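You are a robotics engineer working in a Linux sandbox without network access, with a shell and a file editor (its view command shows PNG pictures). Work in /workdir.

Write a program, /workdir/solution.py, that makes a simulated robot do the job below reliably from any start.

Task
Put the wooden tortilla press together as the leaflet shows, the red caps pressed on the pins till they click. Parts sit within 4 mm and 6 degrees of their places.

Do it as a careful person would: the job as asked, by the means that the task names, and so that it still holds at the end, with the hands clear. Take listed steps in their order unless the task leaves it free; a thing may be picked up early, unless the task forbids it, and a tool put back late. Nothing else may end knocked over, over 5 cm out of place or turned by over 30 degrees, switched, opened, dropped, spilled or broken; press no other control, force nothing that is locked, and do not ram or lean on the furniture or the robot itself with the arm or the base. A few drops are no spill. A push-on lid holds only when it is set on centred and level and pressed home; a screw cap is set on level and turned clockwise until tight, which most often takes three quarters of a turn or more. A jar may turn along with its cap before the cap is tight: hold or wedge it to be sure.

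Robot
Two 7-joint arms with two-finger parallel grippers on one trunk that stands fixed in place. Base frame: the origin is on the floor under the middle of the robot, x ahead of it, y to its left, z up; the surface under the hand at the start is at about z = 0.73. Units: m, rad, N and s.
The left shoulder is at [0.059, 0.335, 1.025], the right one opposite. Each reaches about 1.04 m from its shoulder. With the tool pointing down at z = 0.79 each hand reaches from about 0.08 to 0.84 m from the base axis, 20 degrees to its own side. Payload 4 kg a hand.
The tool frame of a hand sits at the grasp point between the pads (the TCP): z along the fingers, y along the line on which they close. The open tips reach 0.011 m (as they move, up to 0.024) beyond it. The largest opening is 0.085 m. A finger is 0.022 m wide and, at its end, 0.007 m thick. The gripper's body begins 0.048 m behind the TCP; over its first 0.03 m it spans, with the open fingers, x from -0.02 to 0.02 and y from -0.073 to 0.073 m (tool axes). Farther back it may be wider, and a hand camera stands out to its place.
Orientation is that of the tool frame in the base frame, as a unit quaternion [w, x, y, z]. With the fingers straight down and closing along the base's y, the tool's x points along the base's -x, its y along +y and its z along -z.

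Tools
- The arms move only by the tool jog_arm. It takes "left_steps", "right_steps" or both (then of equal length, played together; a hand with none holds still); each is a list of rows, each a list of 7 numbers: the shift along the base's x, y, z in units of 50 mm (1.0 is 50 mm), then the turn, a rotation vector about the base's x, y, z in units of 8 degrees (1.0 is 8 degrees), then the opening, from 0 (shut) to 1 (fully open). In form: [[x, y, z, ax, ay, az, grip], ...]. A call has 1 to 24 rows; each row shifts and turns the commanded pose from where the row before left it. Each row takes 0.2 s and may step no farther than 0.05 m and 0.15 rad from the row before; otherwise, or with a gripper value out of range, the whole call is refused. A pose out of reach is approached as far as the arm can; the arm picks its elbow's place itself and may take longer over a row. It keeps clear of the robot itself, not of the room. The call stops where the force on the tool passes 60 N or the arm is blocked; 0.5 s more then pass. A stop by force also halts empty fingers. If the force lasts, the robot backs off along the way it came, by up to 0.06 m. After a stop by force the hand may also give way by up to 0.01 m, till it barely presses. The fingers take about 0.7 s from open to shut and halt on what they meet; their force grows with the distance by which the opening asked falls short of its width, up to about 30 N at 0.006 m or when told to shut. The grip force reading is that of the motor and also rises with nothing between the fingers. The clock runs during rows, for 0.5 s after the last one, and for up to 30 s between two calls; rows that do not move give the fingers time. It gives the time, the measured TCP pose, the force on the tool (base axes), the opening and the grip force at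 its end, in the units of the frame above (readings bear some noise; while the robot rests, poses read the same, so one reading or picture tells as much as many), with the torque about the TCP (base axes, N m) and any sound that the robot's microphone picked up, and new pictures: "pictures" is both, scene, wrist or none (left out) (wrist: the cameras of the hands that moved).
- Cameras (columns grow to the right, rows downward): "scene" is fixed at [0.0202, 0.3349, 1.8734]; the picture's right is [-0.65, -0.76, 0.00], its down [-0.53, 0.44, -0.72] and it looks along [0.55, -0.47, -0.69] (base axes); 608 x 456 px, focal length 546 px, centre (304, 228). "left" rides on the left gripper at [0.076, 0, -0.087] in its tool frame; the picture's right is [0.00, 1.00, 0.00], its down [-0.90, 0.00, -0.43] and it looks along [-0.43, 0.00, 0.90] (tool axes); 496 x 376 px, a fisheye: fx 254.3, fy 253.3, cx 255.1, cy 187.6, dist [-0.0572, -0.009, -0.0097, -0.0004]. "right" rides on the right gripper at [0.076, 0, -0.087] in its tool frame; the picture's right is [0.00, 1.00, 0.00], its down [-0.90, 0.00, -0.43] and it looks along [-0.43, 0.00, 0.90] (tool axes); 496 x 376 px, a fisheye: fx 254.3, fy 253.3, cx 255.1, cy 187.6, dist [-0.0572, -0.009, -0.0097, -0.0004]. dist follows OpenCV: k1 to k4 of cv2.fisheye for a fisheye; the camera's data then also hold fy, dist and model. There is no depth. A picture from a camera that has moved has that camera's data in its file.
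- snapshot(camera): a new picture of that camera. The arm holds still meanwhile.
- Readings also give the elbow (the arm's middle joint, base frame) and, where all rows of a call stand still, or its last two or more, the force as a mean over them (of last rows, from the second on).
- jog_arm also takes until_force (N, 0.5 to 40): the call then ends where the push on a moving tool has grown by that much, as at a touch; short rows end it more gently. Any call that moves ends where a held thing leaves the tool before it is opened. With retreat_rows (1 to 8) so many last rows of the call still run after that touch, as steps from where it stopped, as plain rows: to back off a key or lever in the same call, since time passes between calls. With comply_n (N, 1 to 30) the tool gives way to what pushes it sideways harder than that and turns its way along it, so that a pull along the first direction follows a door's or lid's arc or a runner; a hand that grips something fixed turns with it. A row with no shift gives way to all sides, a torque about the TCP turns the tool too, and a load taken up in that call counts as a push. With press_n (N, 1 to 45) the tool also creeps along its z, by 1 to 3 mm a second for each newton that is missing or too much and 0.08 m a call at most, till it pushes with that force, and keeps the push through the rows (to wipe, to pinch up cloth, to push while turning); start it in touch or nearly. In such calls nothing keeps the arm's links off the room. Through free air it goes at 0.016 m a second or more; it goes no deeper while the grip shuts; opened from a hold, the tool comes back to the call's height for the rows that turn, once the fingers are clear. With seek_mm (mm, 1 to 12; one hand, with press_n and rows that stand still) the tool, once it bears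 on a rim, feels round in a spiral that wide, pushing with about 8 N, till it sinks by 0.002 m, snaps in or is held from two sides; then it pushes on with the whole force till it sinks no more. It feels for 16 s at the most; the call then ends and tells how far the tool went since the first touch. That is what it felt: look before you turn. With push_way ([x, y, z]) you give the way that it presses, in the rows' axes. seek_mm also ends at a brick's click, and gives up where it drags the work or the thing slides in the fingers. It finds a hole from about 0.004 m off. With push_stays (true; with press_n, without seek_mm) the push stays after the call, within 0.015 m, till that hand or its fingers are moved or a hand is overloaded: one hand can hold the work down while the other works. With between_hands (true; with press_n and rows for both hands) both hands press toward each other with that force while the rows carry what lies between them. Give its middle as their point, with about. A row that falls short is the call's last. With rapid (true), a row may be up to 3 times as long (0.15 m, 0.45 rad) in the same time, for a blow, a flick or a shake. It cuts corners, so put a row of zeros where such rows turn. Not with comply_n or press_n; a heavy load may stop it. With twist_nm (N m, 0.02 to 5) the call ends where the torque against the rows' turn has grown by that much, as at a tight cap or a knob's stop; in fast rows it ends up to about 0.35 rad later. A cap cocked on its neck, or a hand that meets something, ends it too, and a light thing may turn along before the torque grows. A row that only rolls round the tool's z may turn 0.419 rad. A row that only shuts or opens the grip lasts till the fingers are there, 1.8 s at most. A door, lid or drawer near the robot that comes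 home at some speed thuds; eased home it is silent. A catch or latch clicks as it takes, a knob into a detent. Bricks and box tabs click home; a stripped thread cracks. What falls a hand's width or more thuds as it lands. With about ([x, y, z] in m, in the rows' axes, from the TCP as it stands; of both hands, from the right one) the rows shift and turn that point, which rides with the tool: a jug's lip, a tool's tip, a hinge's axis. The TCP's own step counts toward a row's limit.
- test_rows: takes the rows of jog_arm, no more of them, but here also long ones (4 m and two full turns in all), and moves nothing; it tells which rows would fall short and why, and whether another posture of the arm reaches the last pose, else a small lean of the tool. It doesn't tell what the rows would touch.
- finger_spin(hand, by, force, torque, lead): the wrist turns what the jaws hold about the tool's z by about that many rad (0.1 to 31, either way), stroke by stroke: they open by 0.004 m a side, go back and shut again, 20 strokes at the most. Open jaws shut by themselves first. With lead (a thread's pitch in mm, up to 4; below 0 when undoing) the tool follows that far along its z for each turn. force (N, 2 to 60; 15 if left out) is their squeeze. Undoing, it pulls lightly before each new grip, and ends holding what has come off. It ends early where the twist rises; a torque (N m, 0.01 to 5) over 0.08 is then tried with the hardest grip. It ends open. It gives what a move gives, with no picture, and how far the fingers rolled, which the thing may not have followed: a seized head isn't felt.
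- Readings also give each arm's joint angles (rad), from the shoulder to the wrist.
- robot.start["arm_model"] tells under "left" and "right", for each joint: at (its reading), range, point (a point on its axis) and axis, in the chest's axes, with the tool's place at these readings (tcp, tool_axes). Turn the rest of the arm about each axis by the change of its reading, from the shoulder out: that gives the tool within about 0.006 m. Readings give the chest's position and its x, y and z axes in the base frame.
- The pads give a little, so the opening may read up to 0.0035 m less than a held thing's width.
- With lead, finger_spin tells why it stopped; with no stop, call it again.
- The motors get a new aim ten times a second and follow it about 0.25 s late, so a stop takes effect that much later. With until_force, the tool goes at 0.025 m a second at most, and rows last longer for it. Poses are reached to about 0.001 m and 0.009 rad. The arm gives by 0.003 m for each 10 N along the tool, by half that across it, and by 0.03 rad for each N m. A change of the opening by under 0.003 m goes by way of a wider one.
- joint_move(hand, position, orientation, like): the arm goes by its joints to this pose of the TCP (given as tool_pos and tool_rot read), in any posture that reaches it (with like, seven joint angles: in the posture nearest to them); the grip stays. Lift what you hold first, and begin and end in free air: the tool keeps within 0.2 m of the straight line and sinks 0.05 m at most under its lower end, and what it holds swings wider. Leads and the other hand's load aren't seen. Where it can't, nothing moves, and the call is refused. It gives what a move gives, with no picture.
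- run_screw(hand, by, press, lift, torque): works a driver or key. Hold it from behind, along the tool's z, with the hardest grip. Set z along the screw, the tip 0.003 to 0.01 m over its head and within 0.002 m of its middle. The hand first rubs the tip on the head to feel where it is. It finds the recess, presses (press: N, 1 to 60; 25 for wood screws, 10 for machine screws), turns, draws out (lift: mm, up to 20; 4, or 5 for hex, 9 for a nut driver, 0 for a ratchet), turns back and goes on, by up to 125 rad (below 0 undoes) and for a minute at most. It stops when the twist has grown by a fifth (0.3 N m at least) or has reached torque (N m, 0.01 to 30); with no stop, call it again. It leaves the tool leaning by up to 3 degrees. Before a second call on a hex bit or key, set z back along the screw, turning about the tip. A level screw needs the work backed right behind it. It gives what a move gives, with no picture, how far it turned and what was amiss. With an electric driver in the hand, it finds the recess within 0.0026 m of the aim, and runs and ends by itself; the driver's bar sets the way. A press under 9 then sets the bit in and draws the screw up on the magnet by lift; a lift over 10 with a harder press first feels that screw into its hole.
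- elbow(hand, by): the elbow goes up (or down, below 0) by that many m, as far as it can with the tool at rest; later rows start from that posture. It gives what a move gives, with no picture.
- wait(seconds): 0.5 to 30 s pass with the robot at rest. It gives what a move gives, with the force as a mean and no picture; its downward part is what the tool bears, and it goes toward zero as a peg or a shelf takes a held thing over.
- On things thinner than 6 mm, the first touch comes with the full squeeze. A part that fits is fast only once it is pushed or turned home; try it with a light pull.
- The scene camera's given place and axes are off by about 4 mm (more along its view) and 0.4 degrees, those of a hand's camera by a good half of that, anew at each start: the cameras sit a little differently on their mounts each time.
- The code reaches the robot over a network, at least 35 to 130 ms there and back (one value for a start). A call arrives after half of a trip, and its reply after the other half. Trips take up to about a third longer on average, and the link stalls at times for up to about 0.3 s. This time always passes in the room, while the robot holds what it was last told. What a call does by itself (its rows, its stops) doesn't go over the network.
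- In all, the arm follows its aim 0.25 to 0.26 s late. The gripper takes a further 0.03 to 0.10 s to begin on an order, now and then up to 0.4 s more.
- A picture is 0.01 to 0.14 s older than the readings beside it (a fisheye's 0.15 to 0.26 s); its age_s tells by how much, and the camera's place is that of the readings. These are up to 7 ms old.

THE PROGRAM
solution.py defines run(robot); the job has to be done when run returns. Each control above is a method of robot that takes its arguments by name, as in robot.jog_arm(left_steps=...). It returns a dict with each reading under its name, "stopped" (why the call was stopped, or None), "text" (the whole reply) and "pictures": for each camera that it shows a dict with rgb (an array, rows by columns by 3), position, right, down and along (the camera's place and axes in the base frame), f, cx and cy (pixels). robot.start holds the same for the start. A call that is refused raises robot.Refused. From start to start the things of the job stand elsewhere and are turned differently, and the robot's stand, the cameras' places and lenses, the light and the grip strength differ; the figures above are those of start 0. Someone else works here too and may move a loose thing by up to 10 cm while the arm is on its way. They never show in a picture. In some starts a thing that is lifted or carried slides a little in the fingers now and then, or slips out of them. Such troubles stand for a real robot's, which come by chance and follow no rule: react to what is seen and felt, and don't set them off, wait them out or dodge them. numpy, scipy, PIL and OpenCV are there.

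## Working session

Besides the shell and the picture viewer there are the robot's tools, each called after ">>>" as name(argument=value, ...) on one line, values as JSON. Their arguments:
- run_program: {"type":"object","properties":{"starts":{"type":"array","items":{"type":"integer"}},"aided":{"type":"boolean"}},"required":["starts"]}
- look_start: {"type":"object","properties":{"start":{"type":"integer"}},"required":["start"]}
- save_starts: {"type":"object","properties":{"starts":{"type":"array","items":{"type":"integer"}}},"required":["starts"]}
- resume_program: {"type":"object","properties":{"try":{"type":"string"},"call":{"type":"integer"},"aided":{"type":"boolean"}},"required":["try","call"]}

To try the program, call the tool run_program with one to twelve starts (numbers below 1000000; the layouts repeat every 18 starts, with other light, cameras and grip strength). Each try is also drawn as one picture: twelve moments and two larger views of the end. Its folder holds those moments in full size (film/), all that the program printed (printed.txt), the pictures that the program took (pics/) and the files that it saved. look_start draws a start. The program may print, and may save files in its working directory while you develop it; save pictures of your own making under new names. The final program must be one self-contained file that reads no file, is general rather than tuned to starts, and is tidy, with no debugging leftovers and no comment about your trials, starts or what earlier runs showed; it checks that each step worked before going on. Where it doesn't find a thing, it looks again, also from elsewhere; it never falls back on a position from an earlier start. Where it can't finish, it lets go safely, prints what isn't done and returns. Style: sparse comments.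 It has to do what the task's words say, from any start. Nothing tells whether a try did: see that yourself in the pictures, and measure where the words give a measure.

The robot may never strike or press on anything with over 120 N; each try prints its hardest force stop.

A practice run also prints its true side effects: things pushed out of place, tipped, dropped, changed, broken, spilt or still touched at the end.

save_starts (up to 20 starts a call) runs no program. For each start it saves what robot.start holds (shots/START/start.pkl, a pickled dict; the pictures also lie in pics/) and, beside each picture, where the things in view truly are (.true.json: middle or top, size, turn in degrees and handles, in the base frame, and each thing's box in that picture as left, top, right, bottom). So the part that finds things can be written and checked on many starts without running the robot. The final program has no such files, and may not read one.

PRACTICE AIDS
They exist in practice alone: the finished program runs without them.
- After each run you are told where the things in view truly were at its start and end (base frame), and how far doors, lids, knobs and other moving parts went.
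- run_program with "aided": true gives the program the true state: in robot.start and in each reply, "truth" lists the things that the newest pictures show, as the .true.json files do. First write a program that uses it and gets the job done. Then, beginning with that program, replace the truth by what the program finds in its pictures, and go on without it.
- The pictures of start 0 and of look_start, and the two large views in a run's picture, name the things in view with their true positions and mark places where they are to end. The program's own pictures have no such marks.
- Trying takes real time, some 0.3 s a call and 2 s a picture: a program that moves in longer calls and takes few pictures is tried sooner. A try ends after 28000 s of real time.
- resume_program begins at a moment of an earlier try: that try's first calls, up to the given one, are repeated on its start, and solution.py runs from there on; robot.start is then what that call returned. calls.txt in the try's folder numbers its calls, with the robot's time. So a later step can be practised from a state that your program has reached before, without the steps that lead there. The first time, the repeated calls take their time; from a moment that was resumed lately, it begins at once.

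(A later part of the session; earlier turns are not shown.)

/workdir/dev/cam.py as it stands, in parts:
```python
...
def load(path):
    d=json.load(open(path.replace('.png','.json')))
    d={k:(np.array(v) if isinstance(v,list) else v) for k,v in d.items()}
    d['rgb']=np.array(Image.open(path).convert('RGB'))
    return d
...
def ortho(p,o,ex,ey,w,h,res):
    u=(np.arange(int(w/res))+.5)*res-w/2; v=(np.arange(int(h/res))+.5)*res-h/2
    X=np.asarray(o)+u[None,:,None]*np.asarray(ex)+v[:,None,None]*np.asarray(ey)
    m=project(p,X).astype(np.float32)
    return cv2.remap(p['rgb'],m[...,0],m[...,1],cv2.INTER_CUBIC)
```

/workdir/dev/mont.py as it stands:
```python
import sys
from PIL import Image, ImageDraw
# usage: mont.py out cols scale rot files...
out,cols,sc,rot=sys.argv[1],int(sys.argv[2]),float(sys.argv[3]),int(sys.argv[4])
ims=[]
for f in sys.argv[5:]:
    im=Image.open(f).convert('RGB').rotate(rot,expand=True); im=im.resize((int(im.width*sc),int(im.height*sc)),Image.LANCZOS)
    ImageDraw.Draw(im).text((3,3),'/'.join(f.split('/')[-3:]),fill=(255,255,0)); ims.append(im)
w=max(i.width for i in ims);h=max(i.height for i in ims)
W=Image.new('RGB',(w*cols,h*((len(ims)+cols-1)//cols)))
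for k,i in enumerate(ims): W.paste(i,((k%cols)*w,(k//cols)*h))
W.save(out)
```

View /workdir/runs/004_start13/film.png

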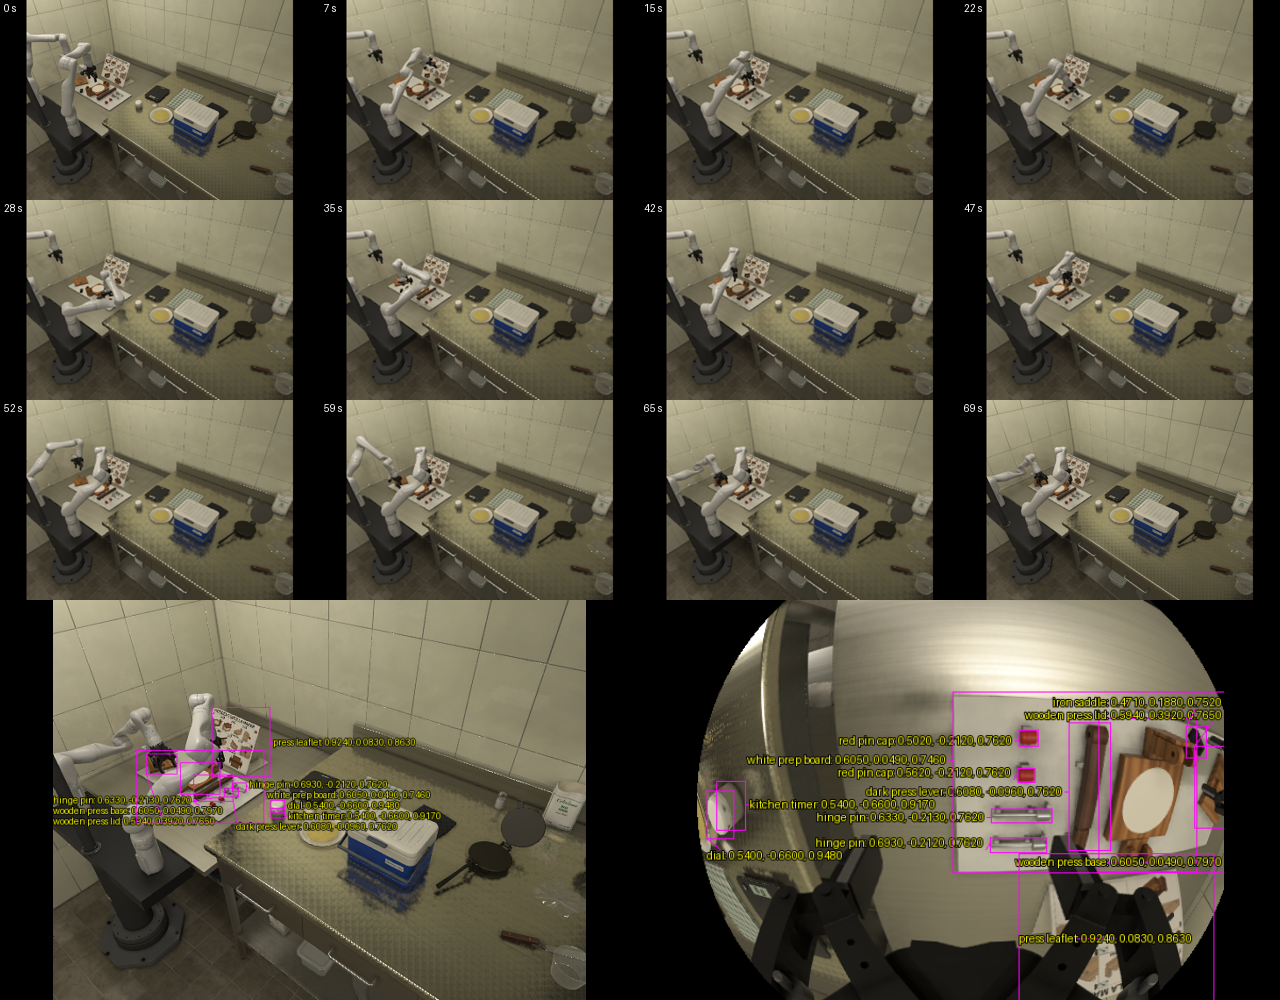

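View /workdir/pics/m0.png

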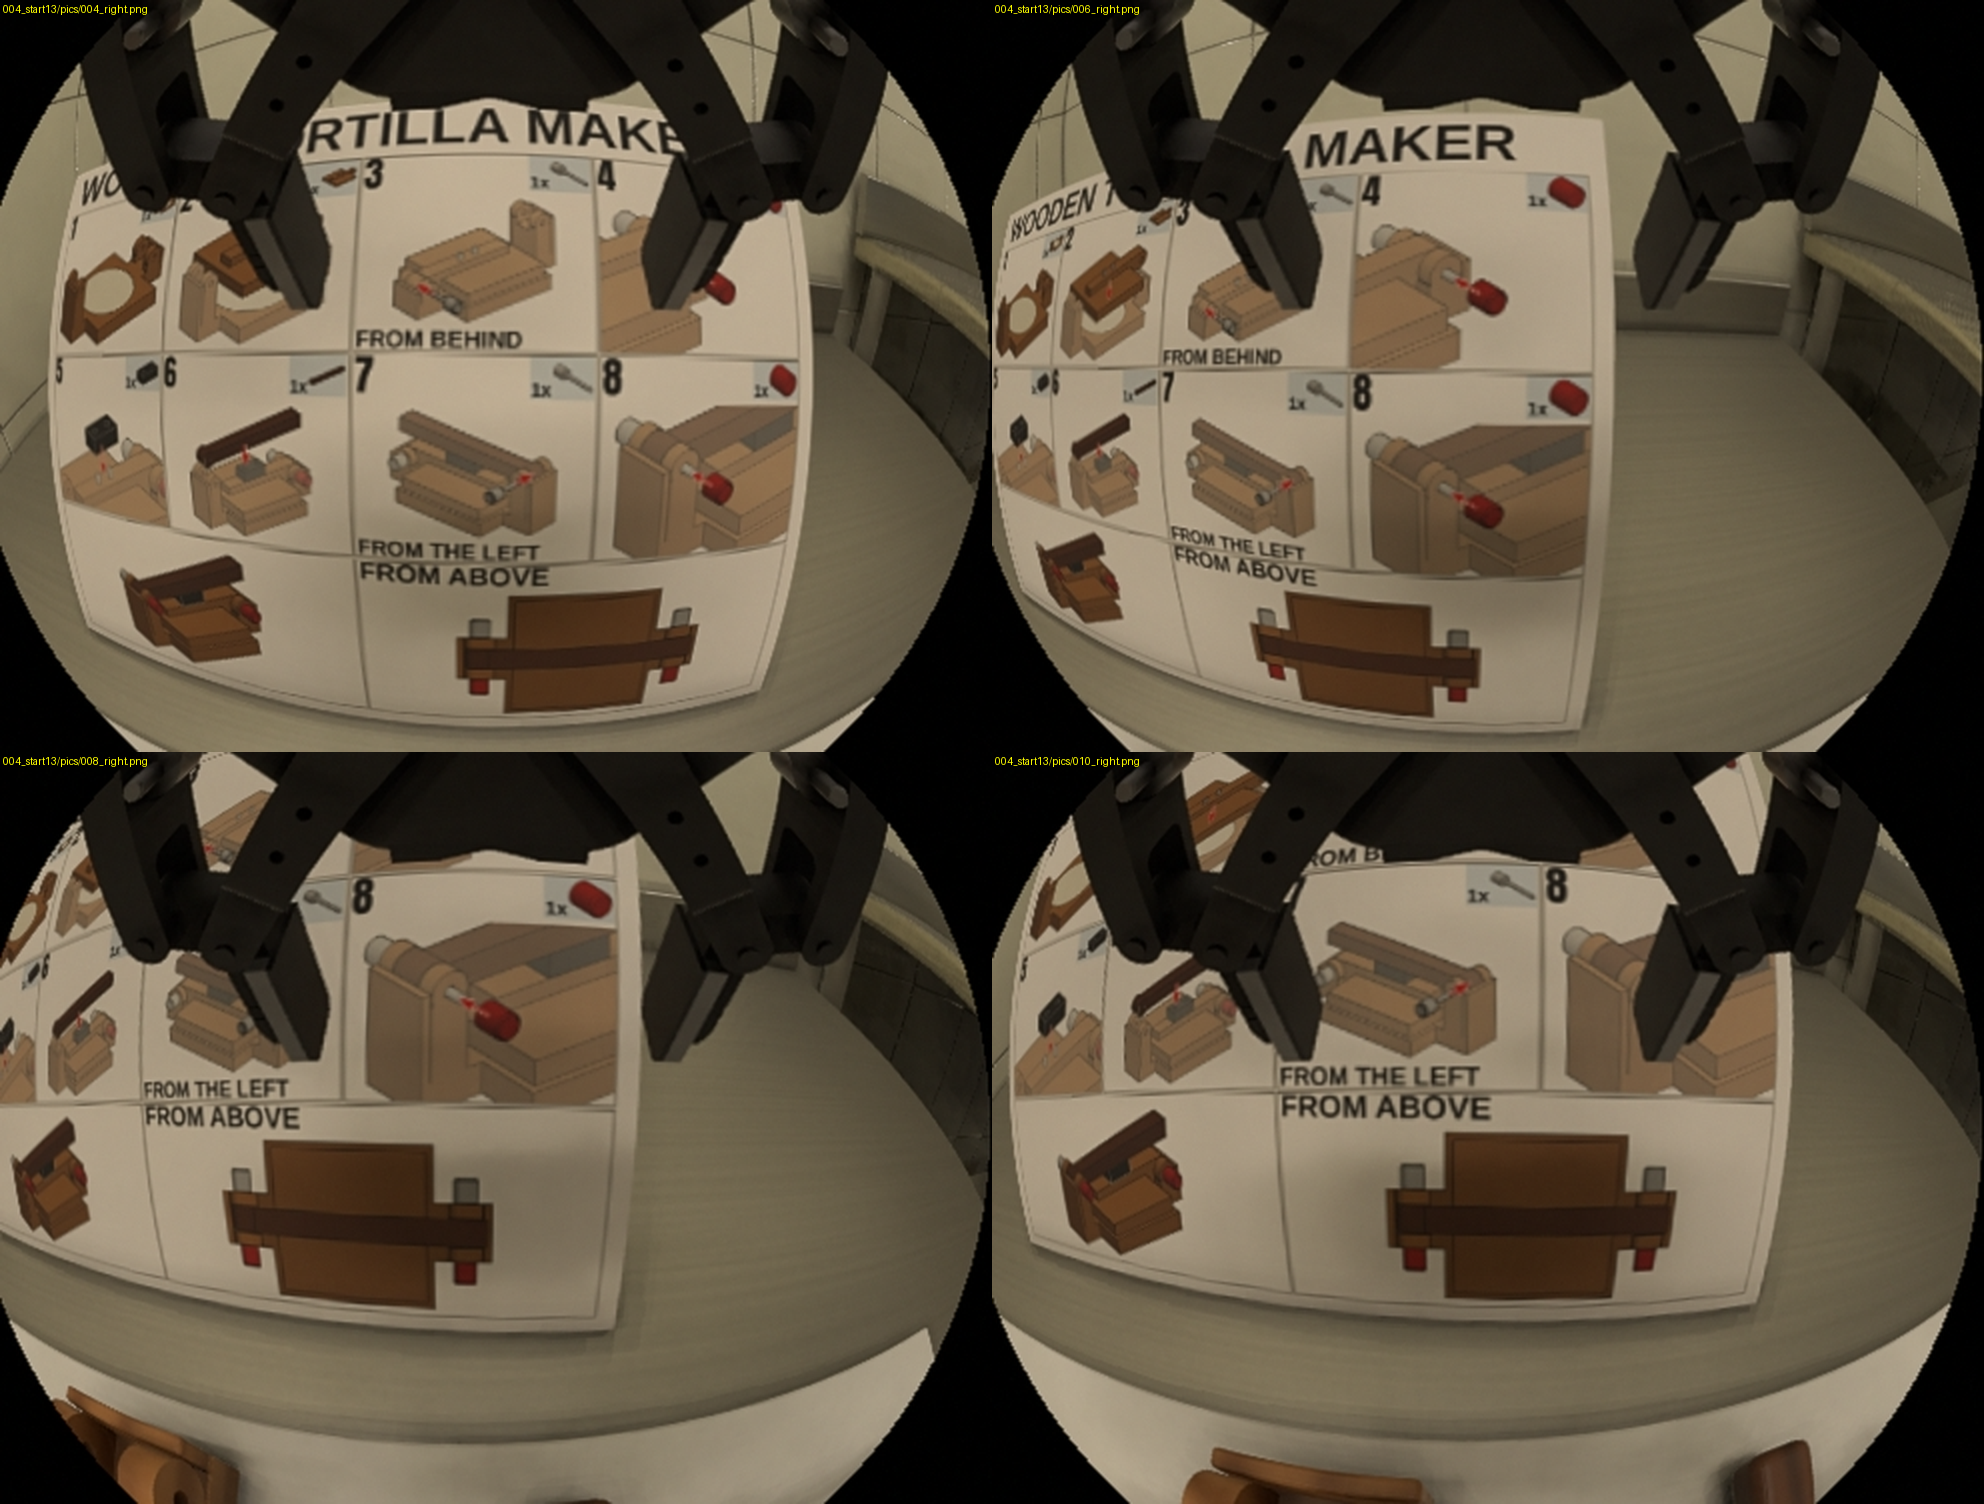

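```bash
cd /workdir; ls runs/004_start13/pics/*right.png | cat -n | awk '{printf "%s:%s ",$1,substr($2,23,3)}';  python3 dev/mont.py pics/m0.png 2 2 180 $(ls runs/004_start13/pics/*right.png | sed -n '6,9p'); python3 dev/mont.py pics/m1.png 2 2 180 $(ls runs/004_start13/pics/*right.png | sed -n '18,19p;22,23p');python3 dev/mont.py pics/m2.png 2 2 180 $(ls runs/004_start13/pics/*left.png | sed -n '2,3p;7,8p')
```

```text
1:000 2:004 3:006 4:008 5:010 6:014 7:016 8:019 9:021 10:023 11:025 12:028 13:030 14:032 15:034 16:036 17:038 18:041 19:043 20:045 21:048 22:050 23:052 24:055 
```

View /workdir/pics/m0.png

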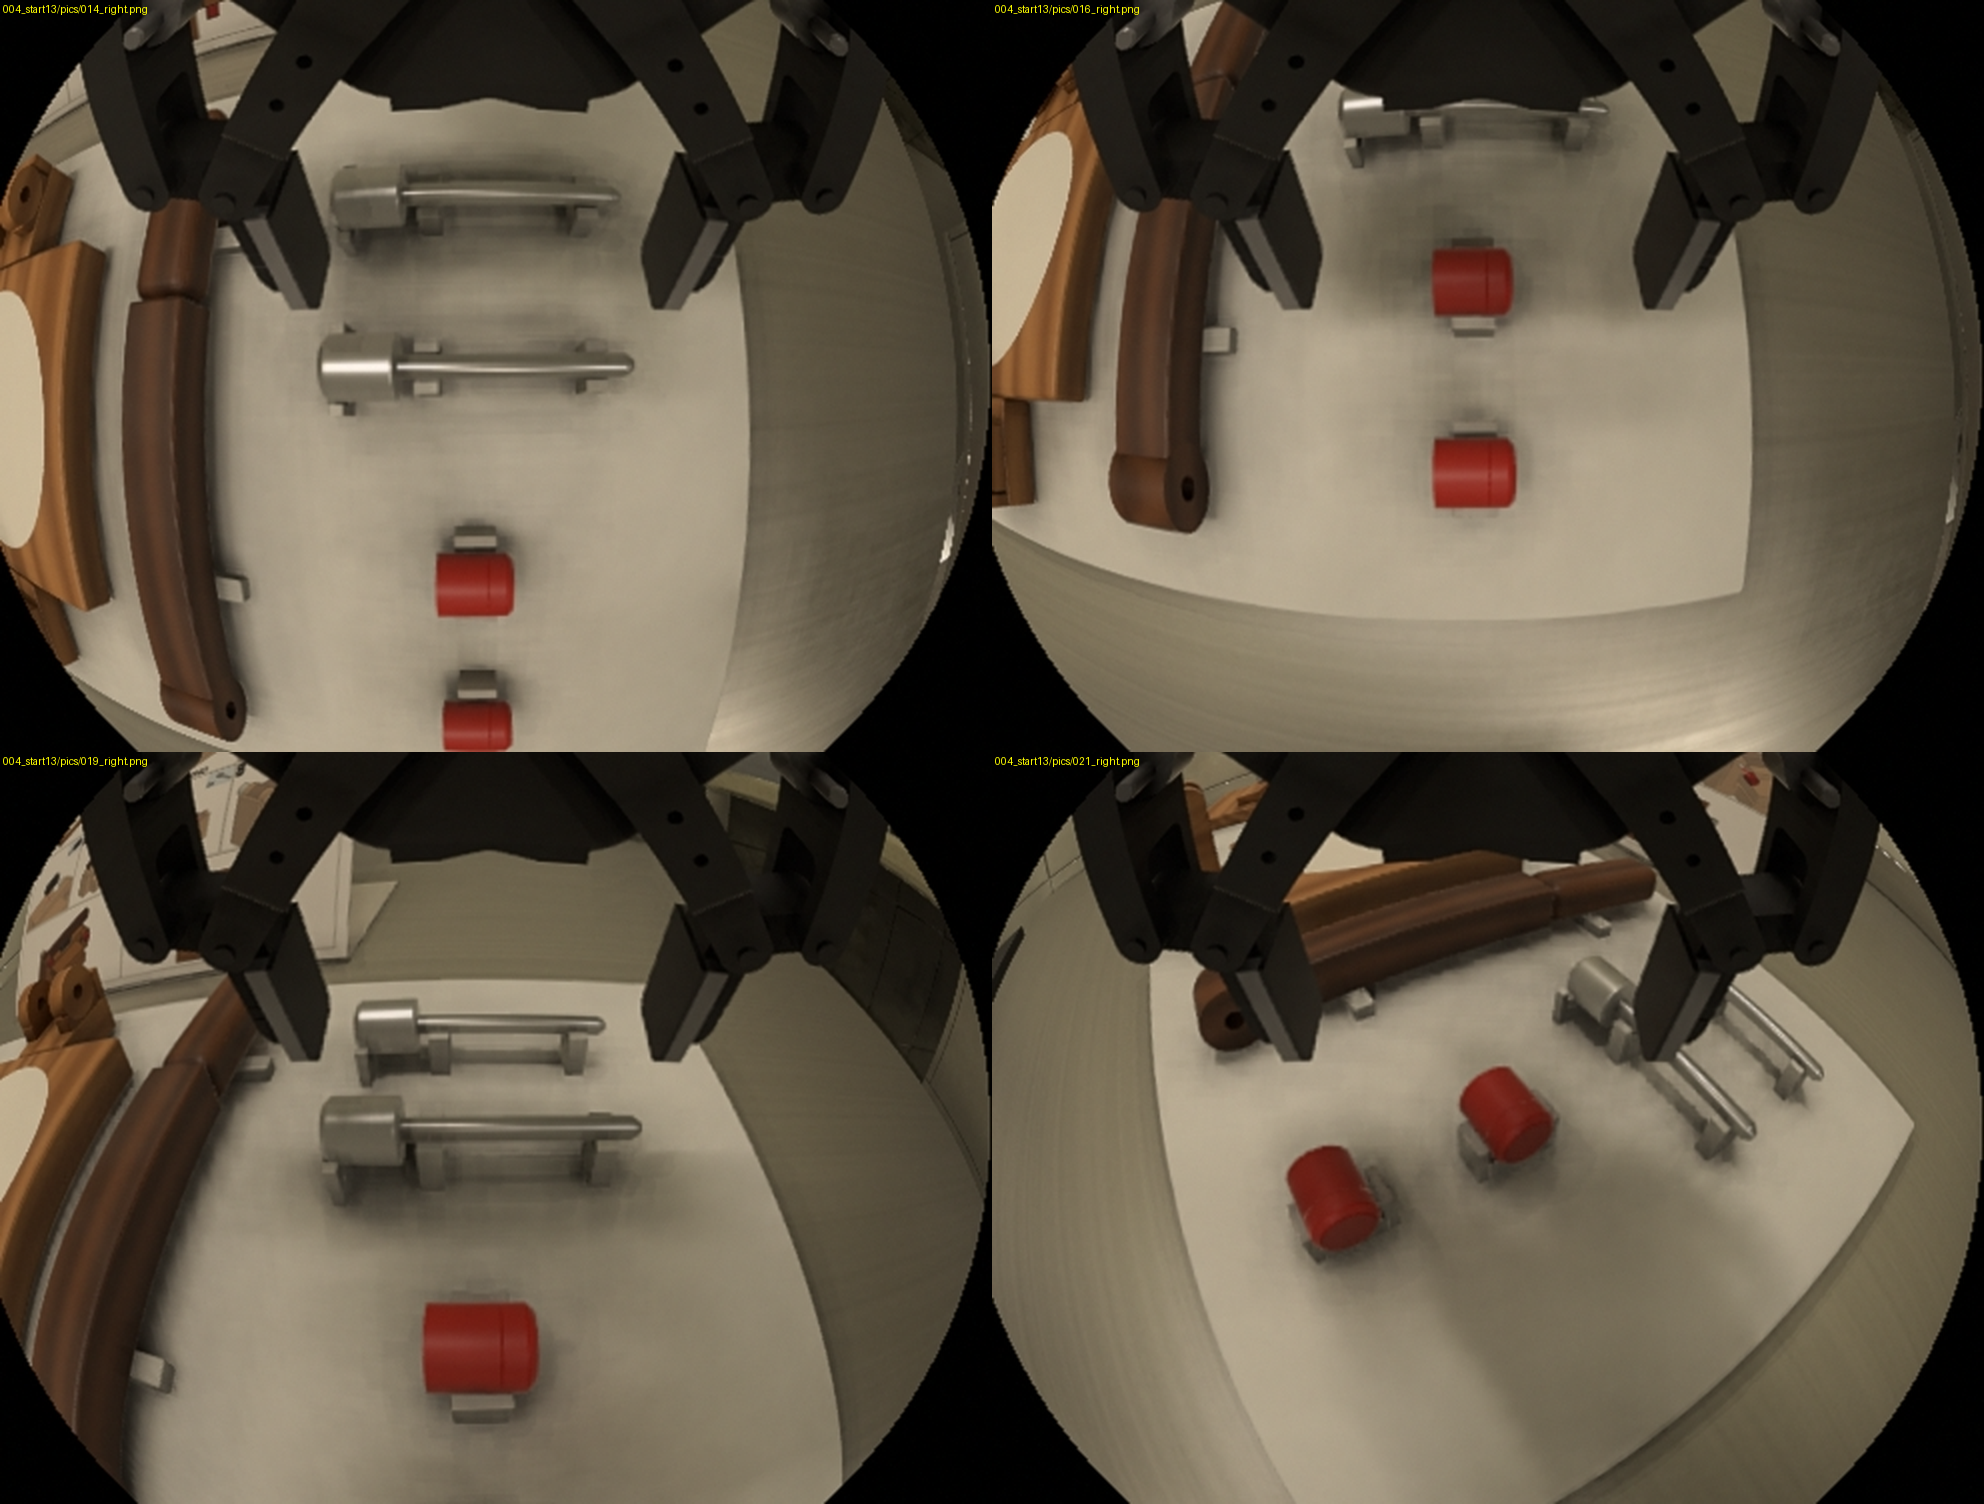

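View /workdir/pics/m1.png

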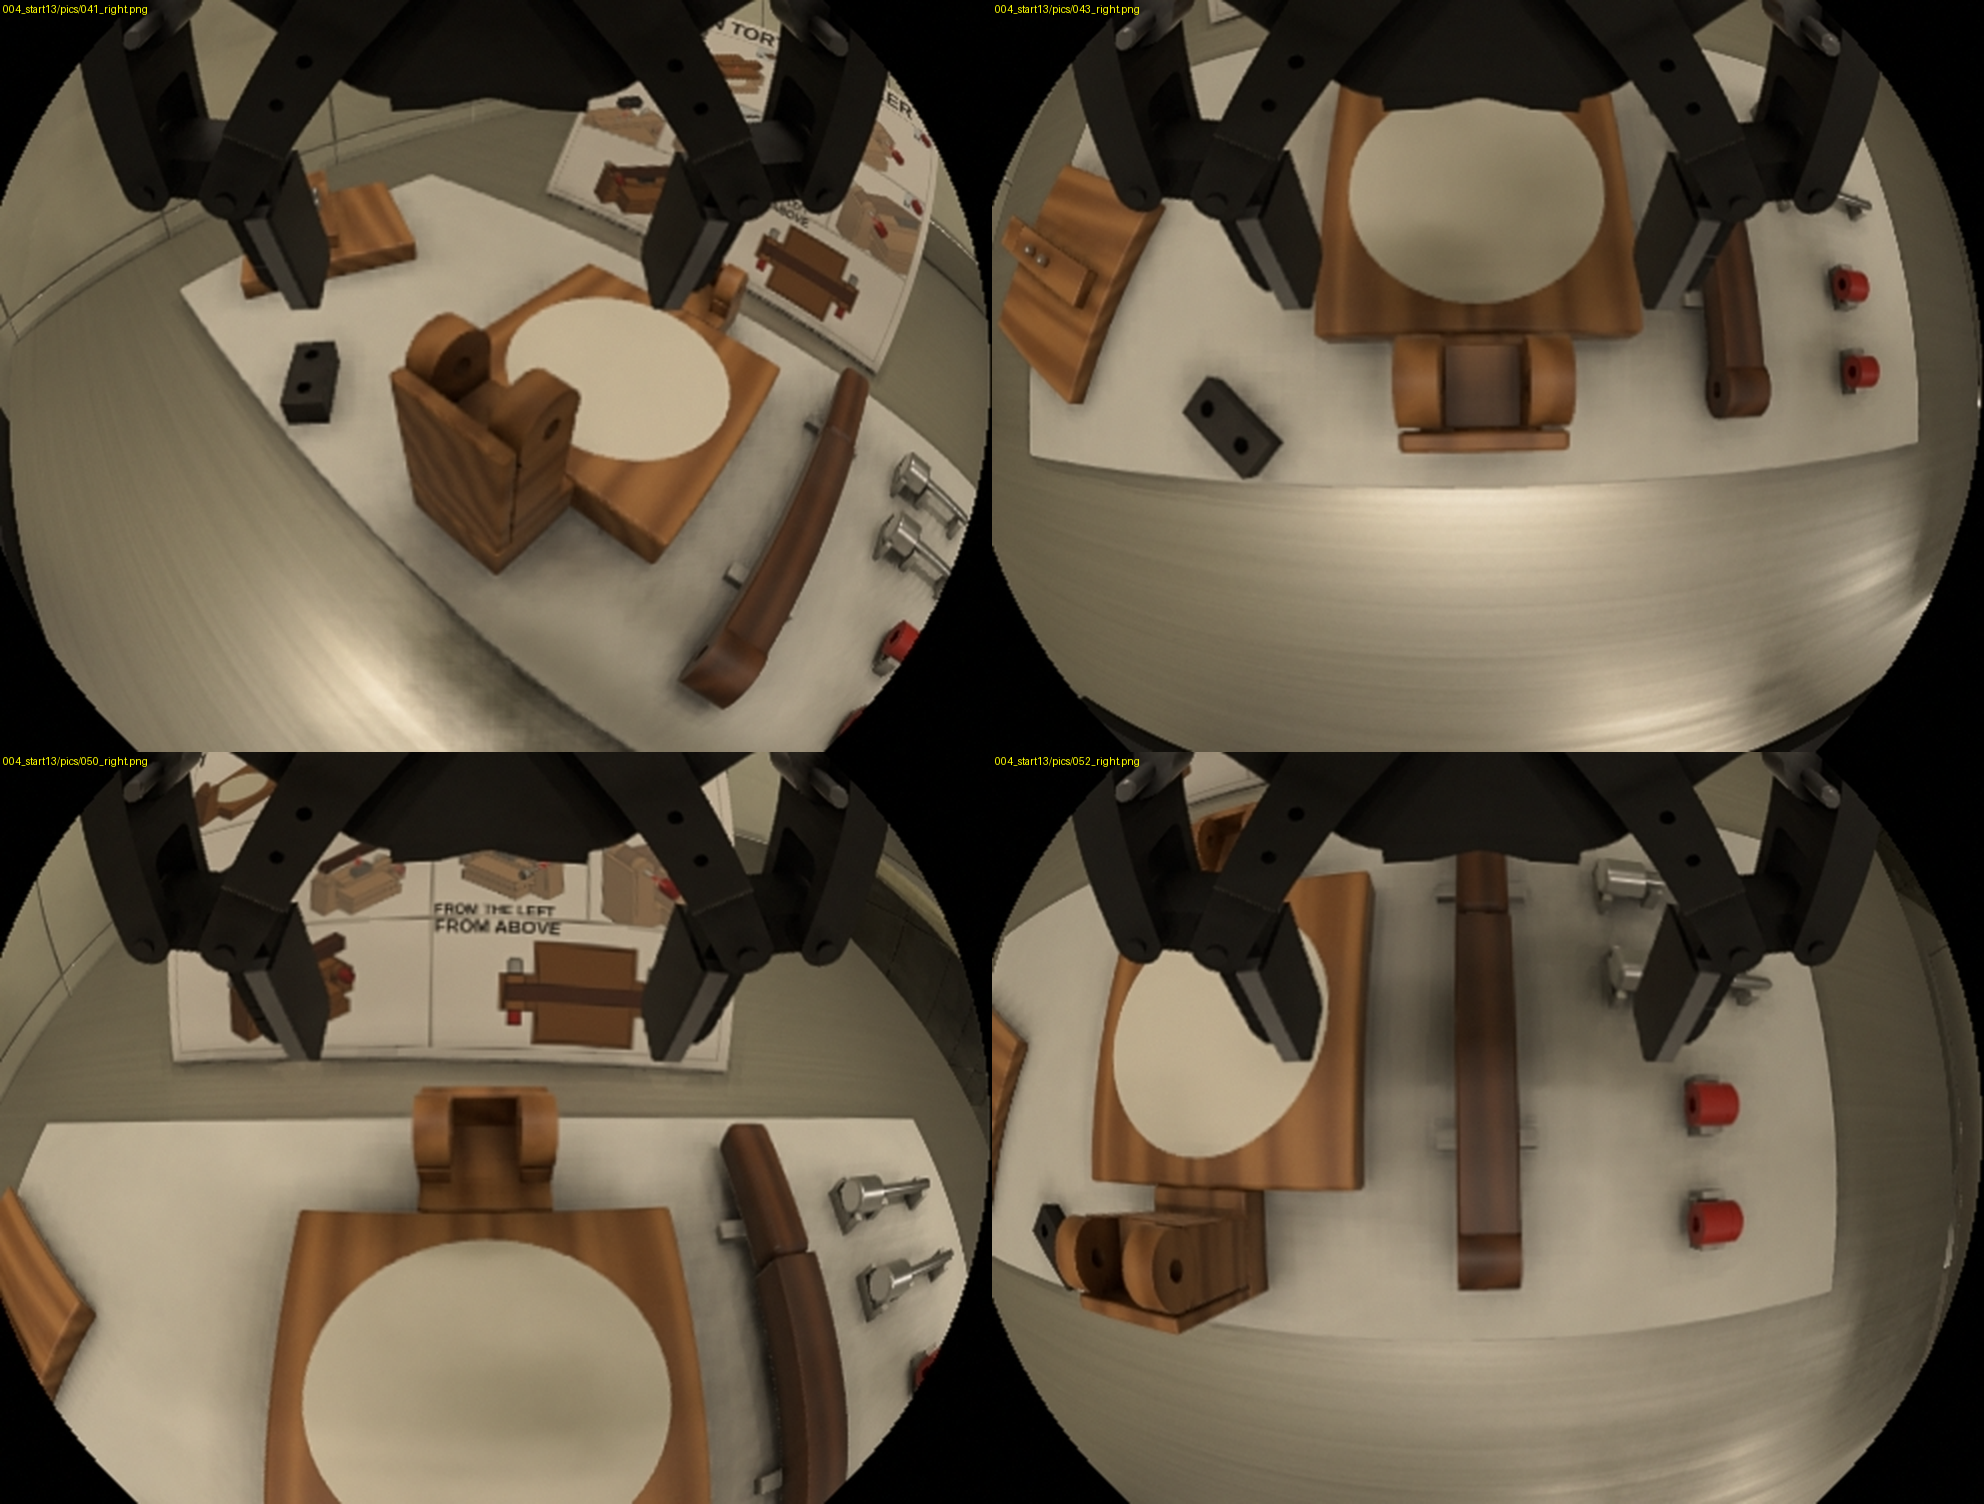

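View /workdir/pics/m2.png

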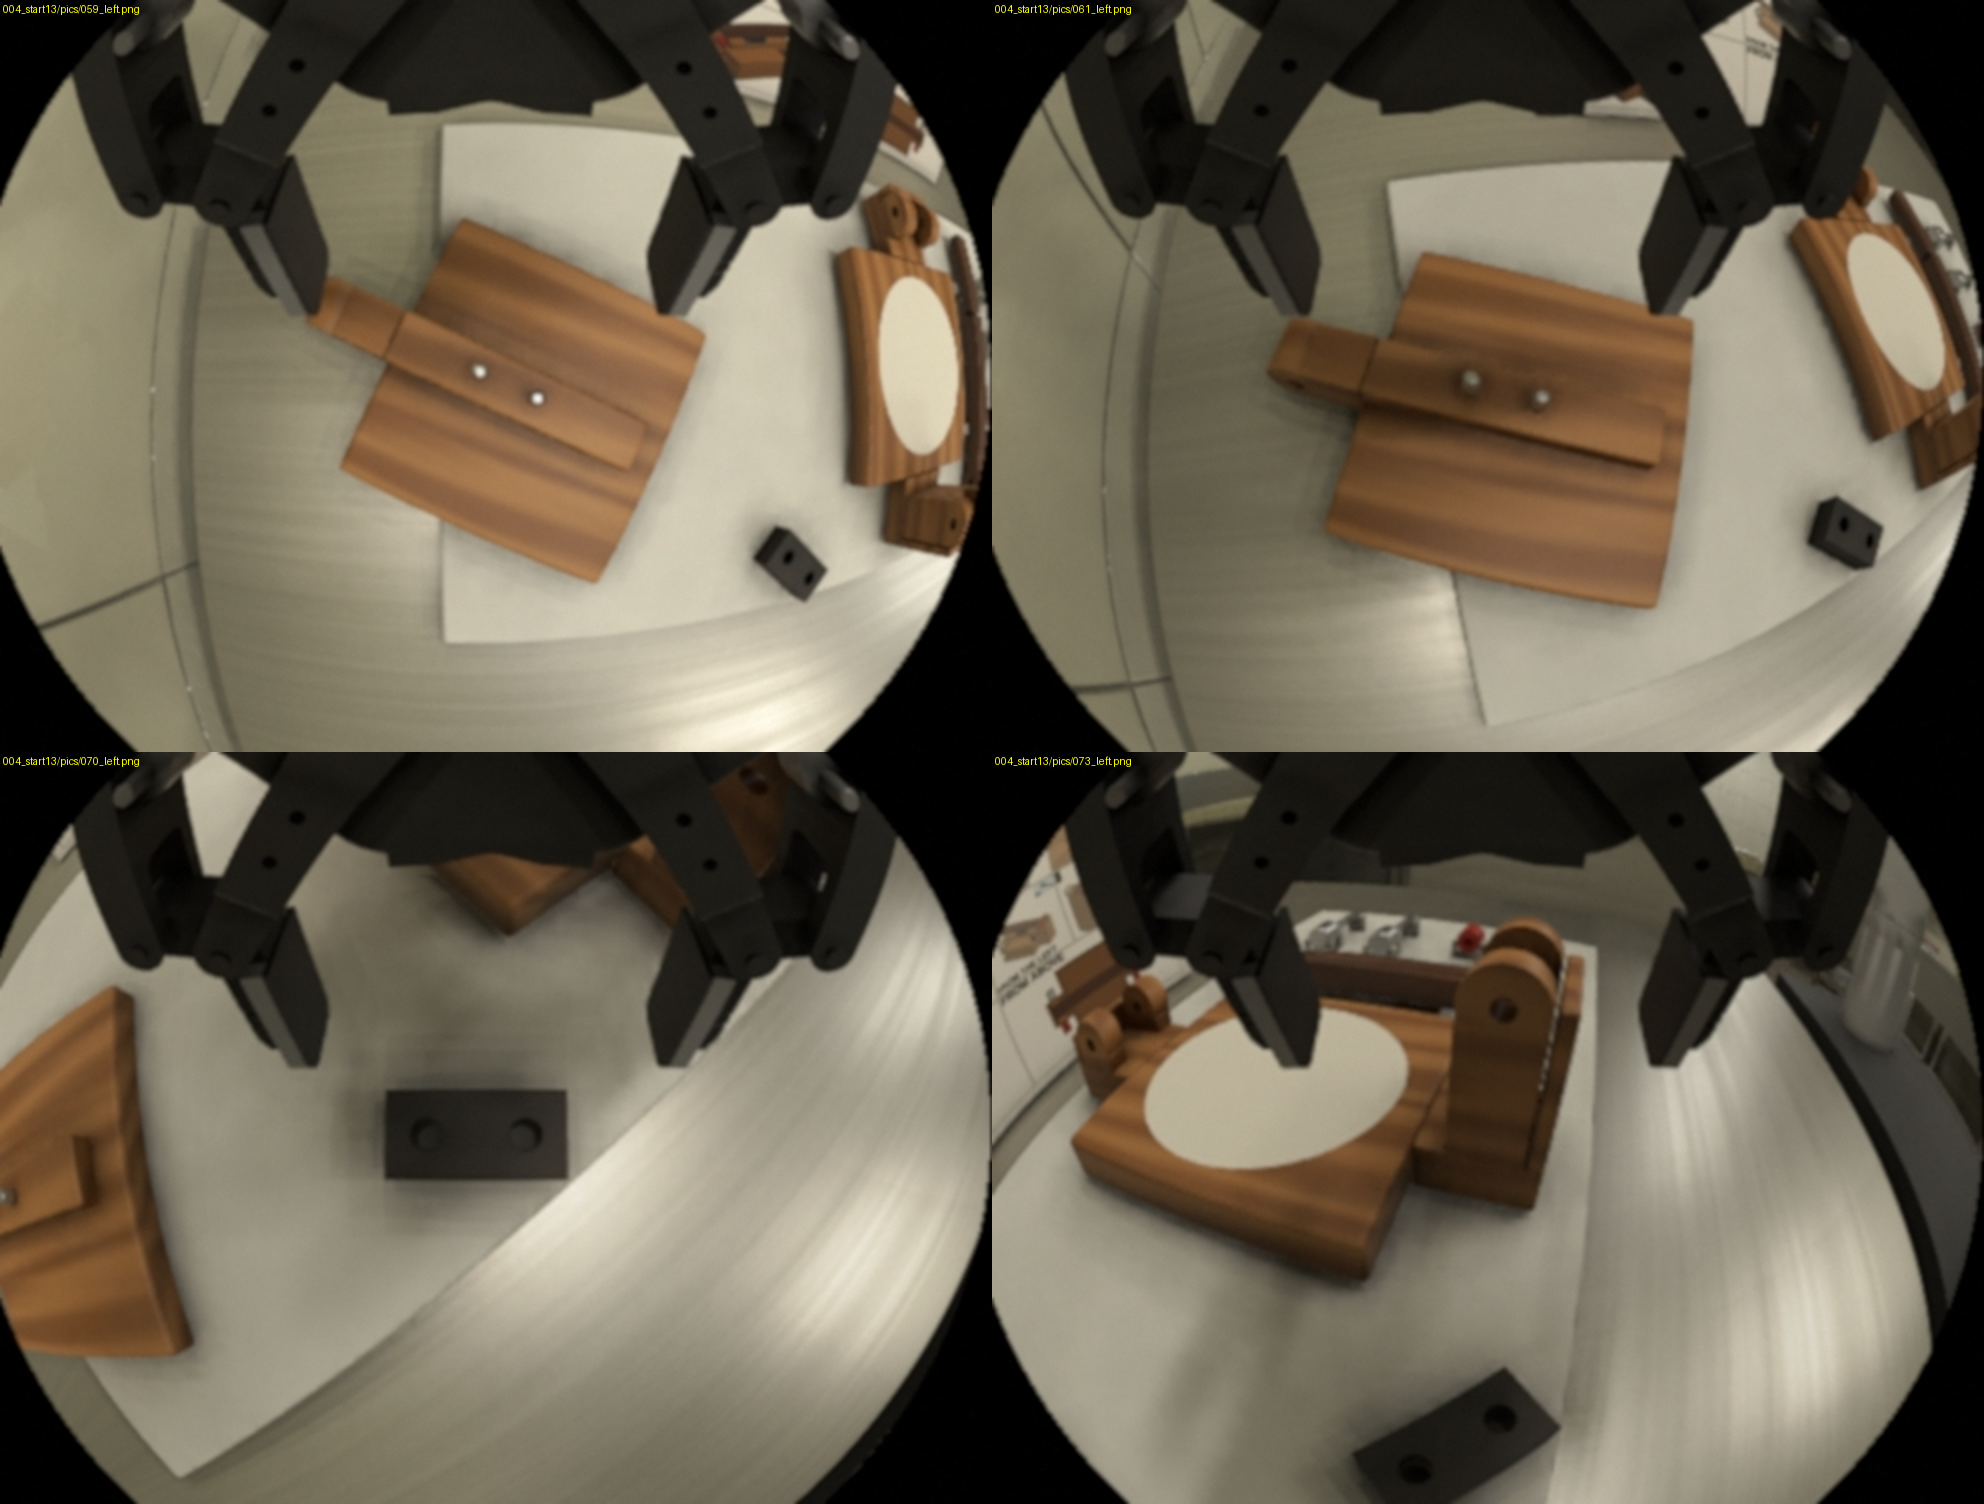

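```bash
cd /workdir/dev; cat > orth.py <<'EOF'
from cam import *
def grid(p,o,ex,ey,w,h,res,label='',step=0.01):
    im=ortho(p,o,ex,ey,w,h,res)
    im=np.ascontiguousarray((255*(im/255.)**0.7).astype(np.uint8))
    H,W=im.shape[:2]
    ov=im.copy()
    for k in range(-40,41):
        u=int(round(W/2+k*step/res-.5)); v=int(round(H/2+k*step/res-.5))
        c=(0,255,255) if k%5==0 else (0,120,255)
        cv2.line(ov,(u,0),(u,H),c,1); cv2.line(ov,(0,v),(W,v),c,1)
    im=cv2.addWeighted(im,.75,ov,.25,0)
    for k in range(-40,41,2):
        u=int(round(W/2+k*step/res-.5)); v=int(round(H/2+k*step/res-.5))
        cv2.putText(im,str(int(round(k*step*1000))),(u-8,10),0,.35,(255,255,0),1); cv2.putText(im,str(int(round(-k*step*1000))),(0,v+4),0,.35,(255,255,0),1)
    cv2.putText(im,label,(30,H-8),0,.5,(255,0,255),1)
    return im
def mont(ims,cols,out):
    h=max(i.shape[0] for i in ims); w=max(i.shape[1] for i in ims)
    W=np.zeros((h*((len(ims)+cols-1)//cols),w*cols,3),np.uint8)
    for k,i in enumerate(ims): W[(k//cols)*h:(k//cols)*h+i.shape[0],(k%cols)*w:(k%cols)*w+i.shape[1]]=i
    Image.fromarray(W).save(out)
EOF
python3 -c "
from orth import *
D='../runs/004_start13/pics/'
L=lambda n:load(D+n+'.png')
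a=np.radians(1); ex=np.array([np.cos(a),np.sin(a),0]); ey=np.array([-np.sin(a),np.cos(a),0]); ez=np.array([0,0,1.])
o=np.array([0.605,0.049,0.742])
r=0.0003
ims=[grid(L('073_left'),o+ey*0.03+ez*0.06,ex,-ez,0.3,0.14,r,'side y=+30 (z-60)'),
grid(L('052_right'),o-ey*0.03+ez*0.06,ex,-ez,0.3,0.14,r,'side y=-30'),
grid(L('050_right'),o+ez*0.022,ex,-ey,0.3,0.19,r,'top z=22'),
grid(L('043_right'),o+ez*0.094,ex,-ey,0.3,0.19,r,'top z=94'),]
mont(ims,2,'../pics/m0.png')
"
```

```text
(no output)
```

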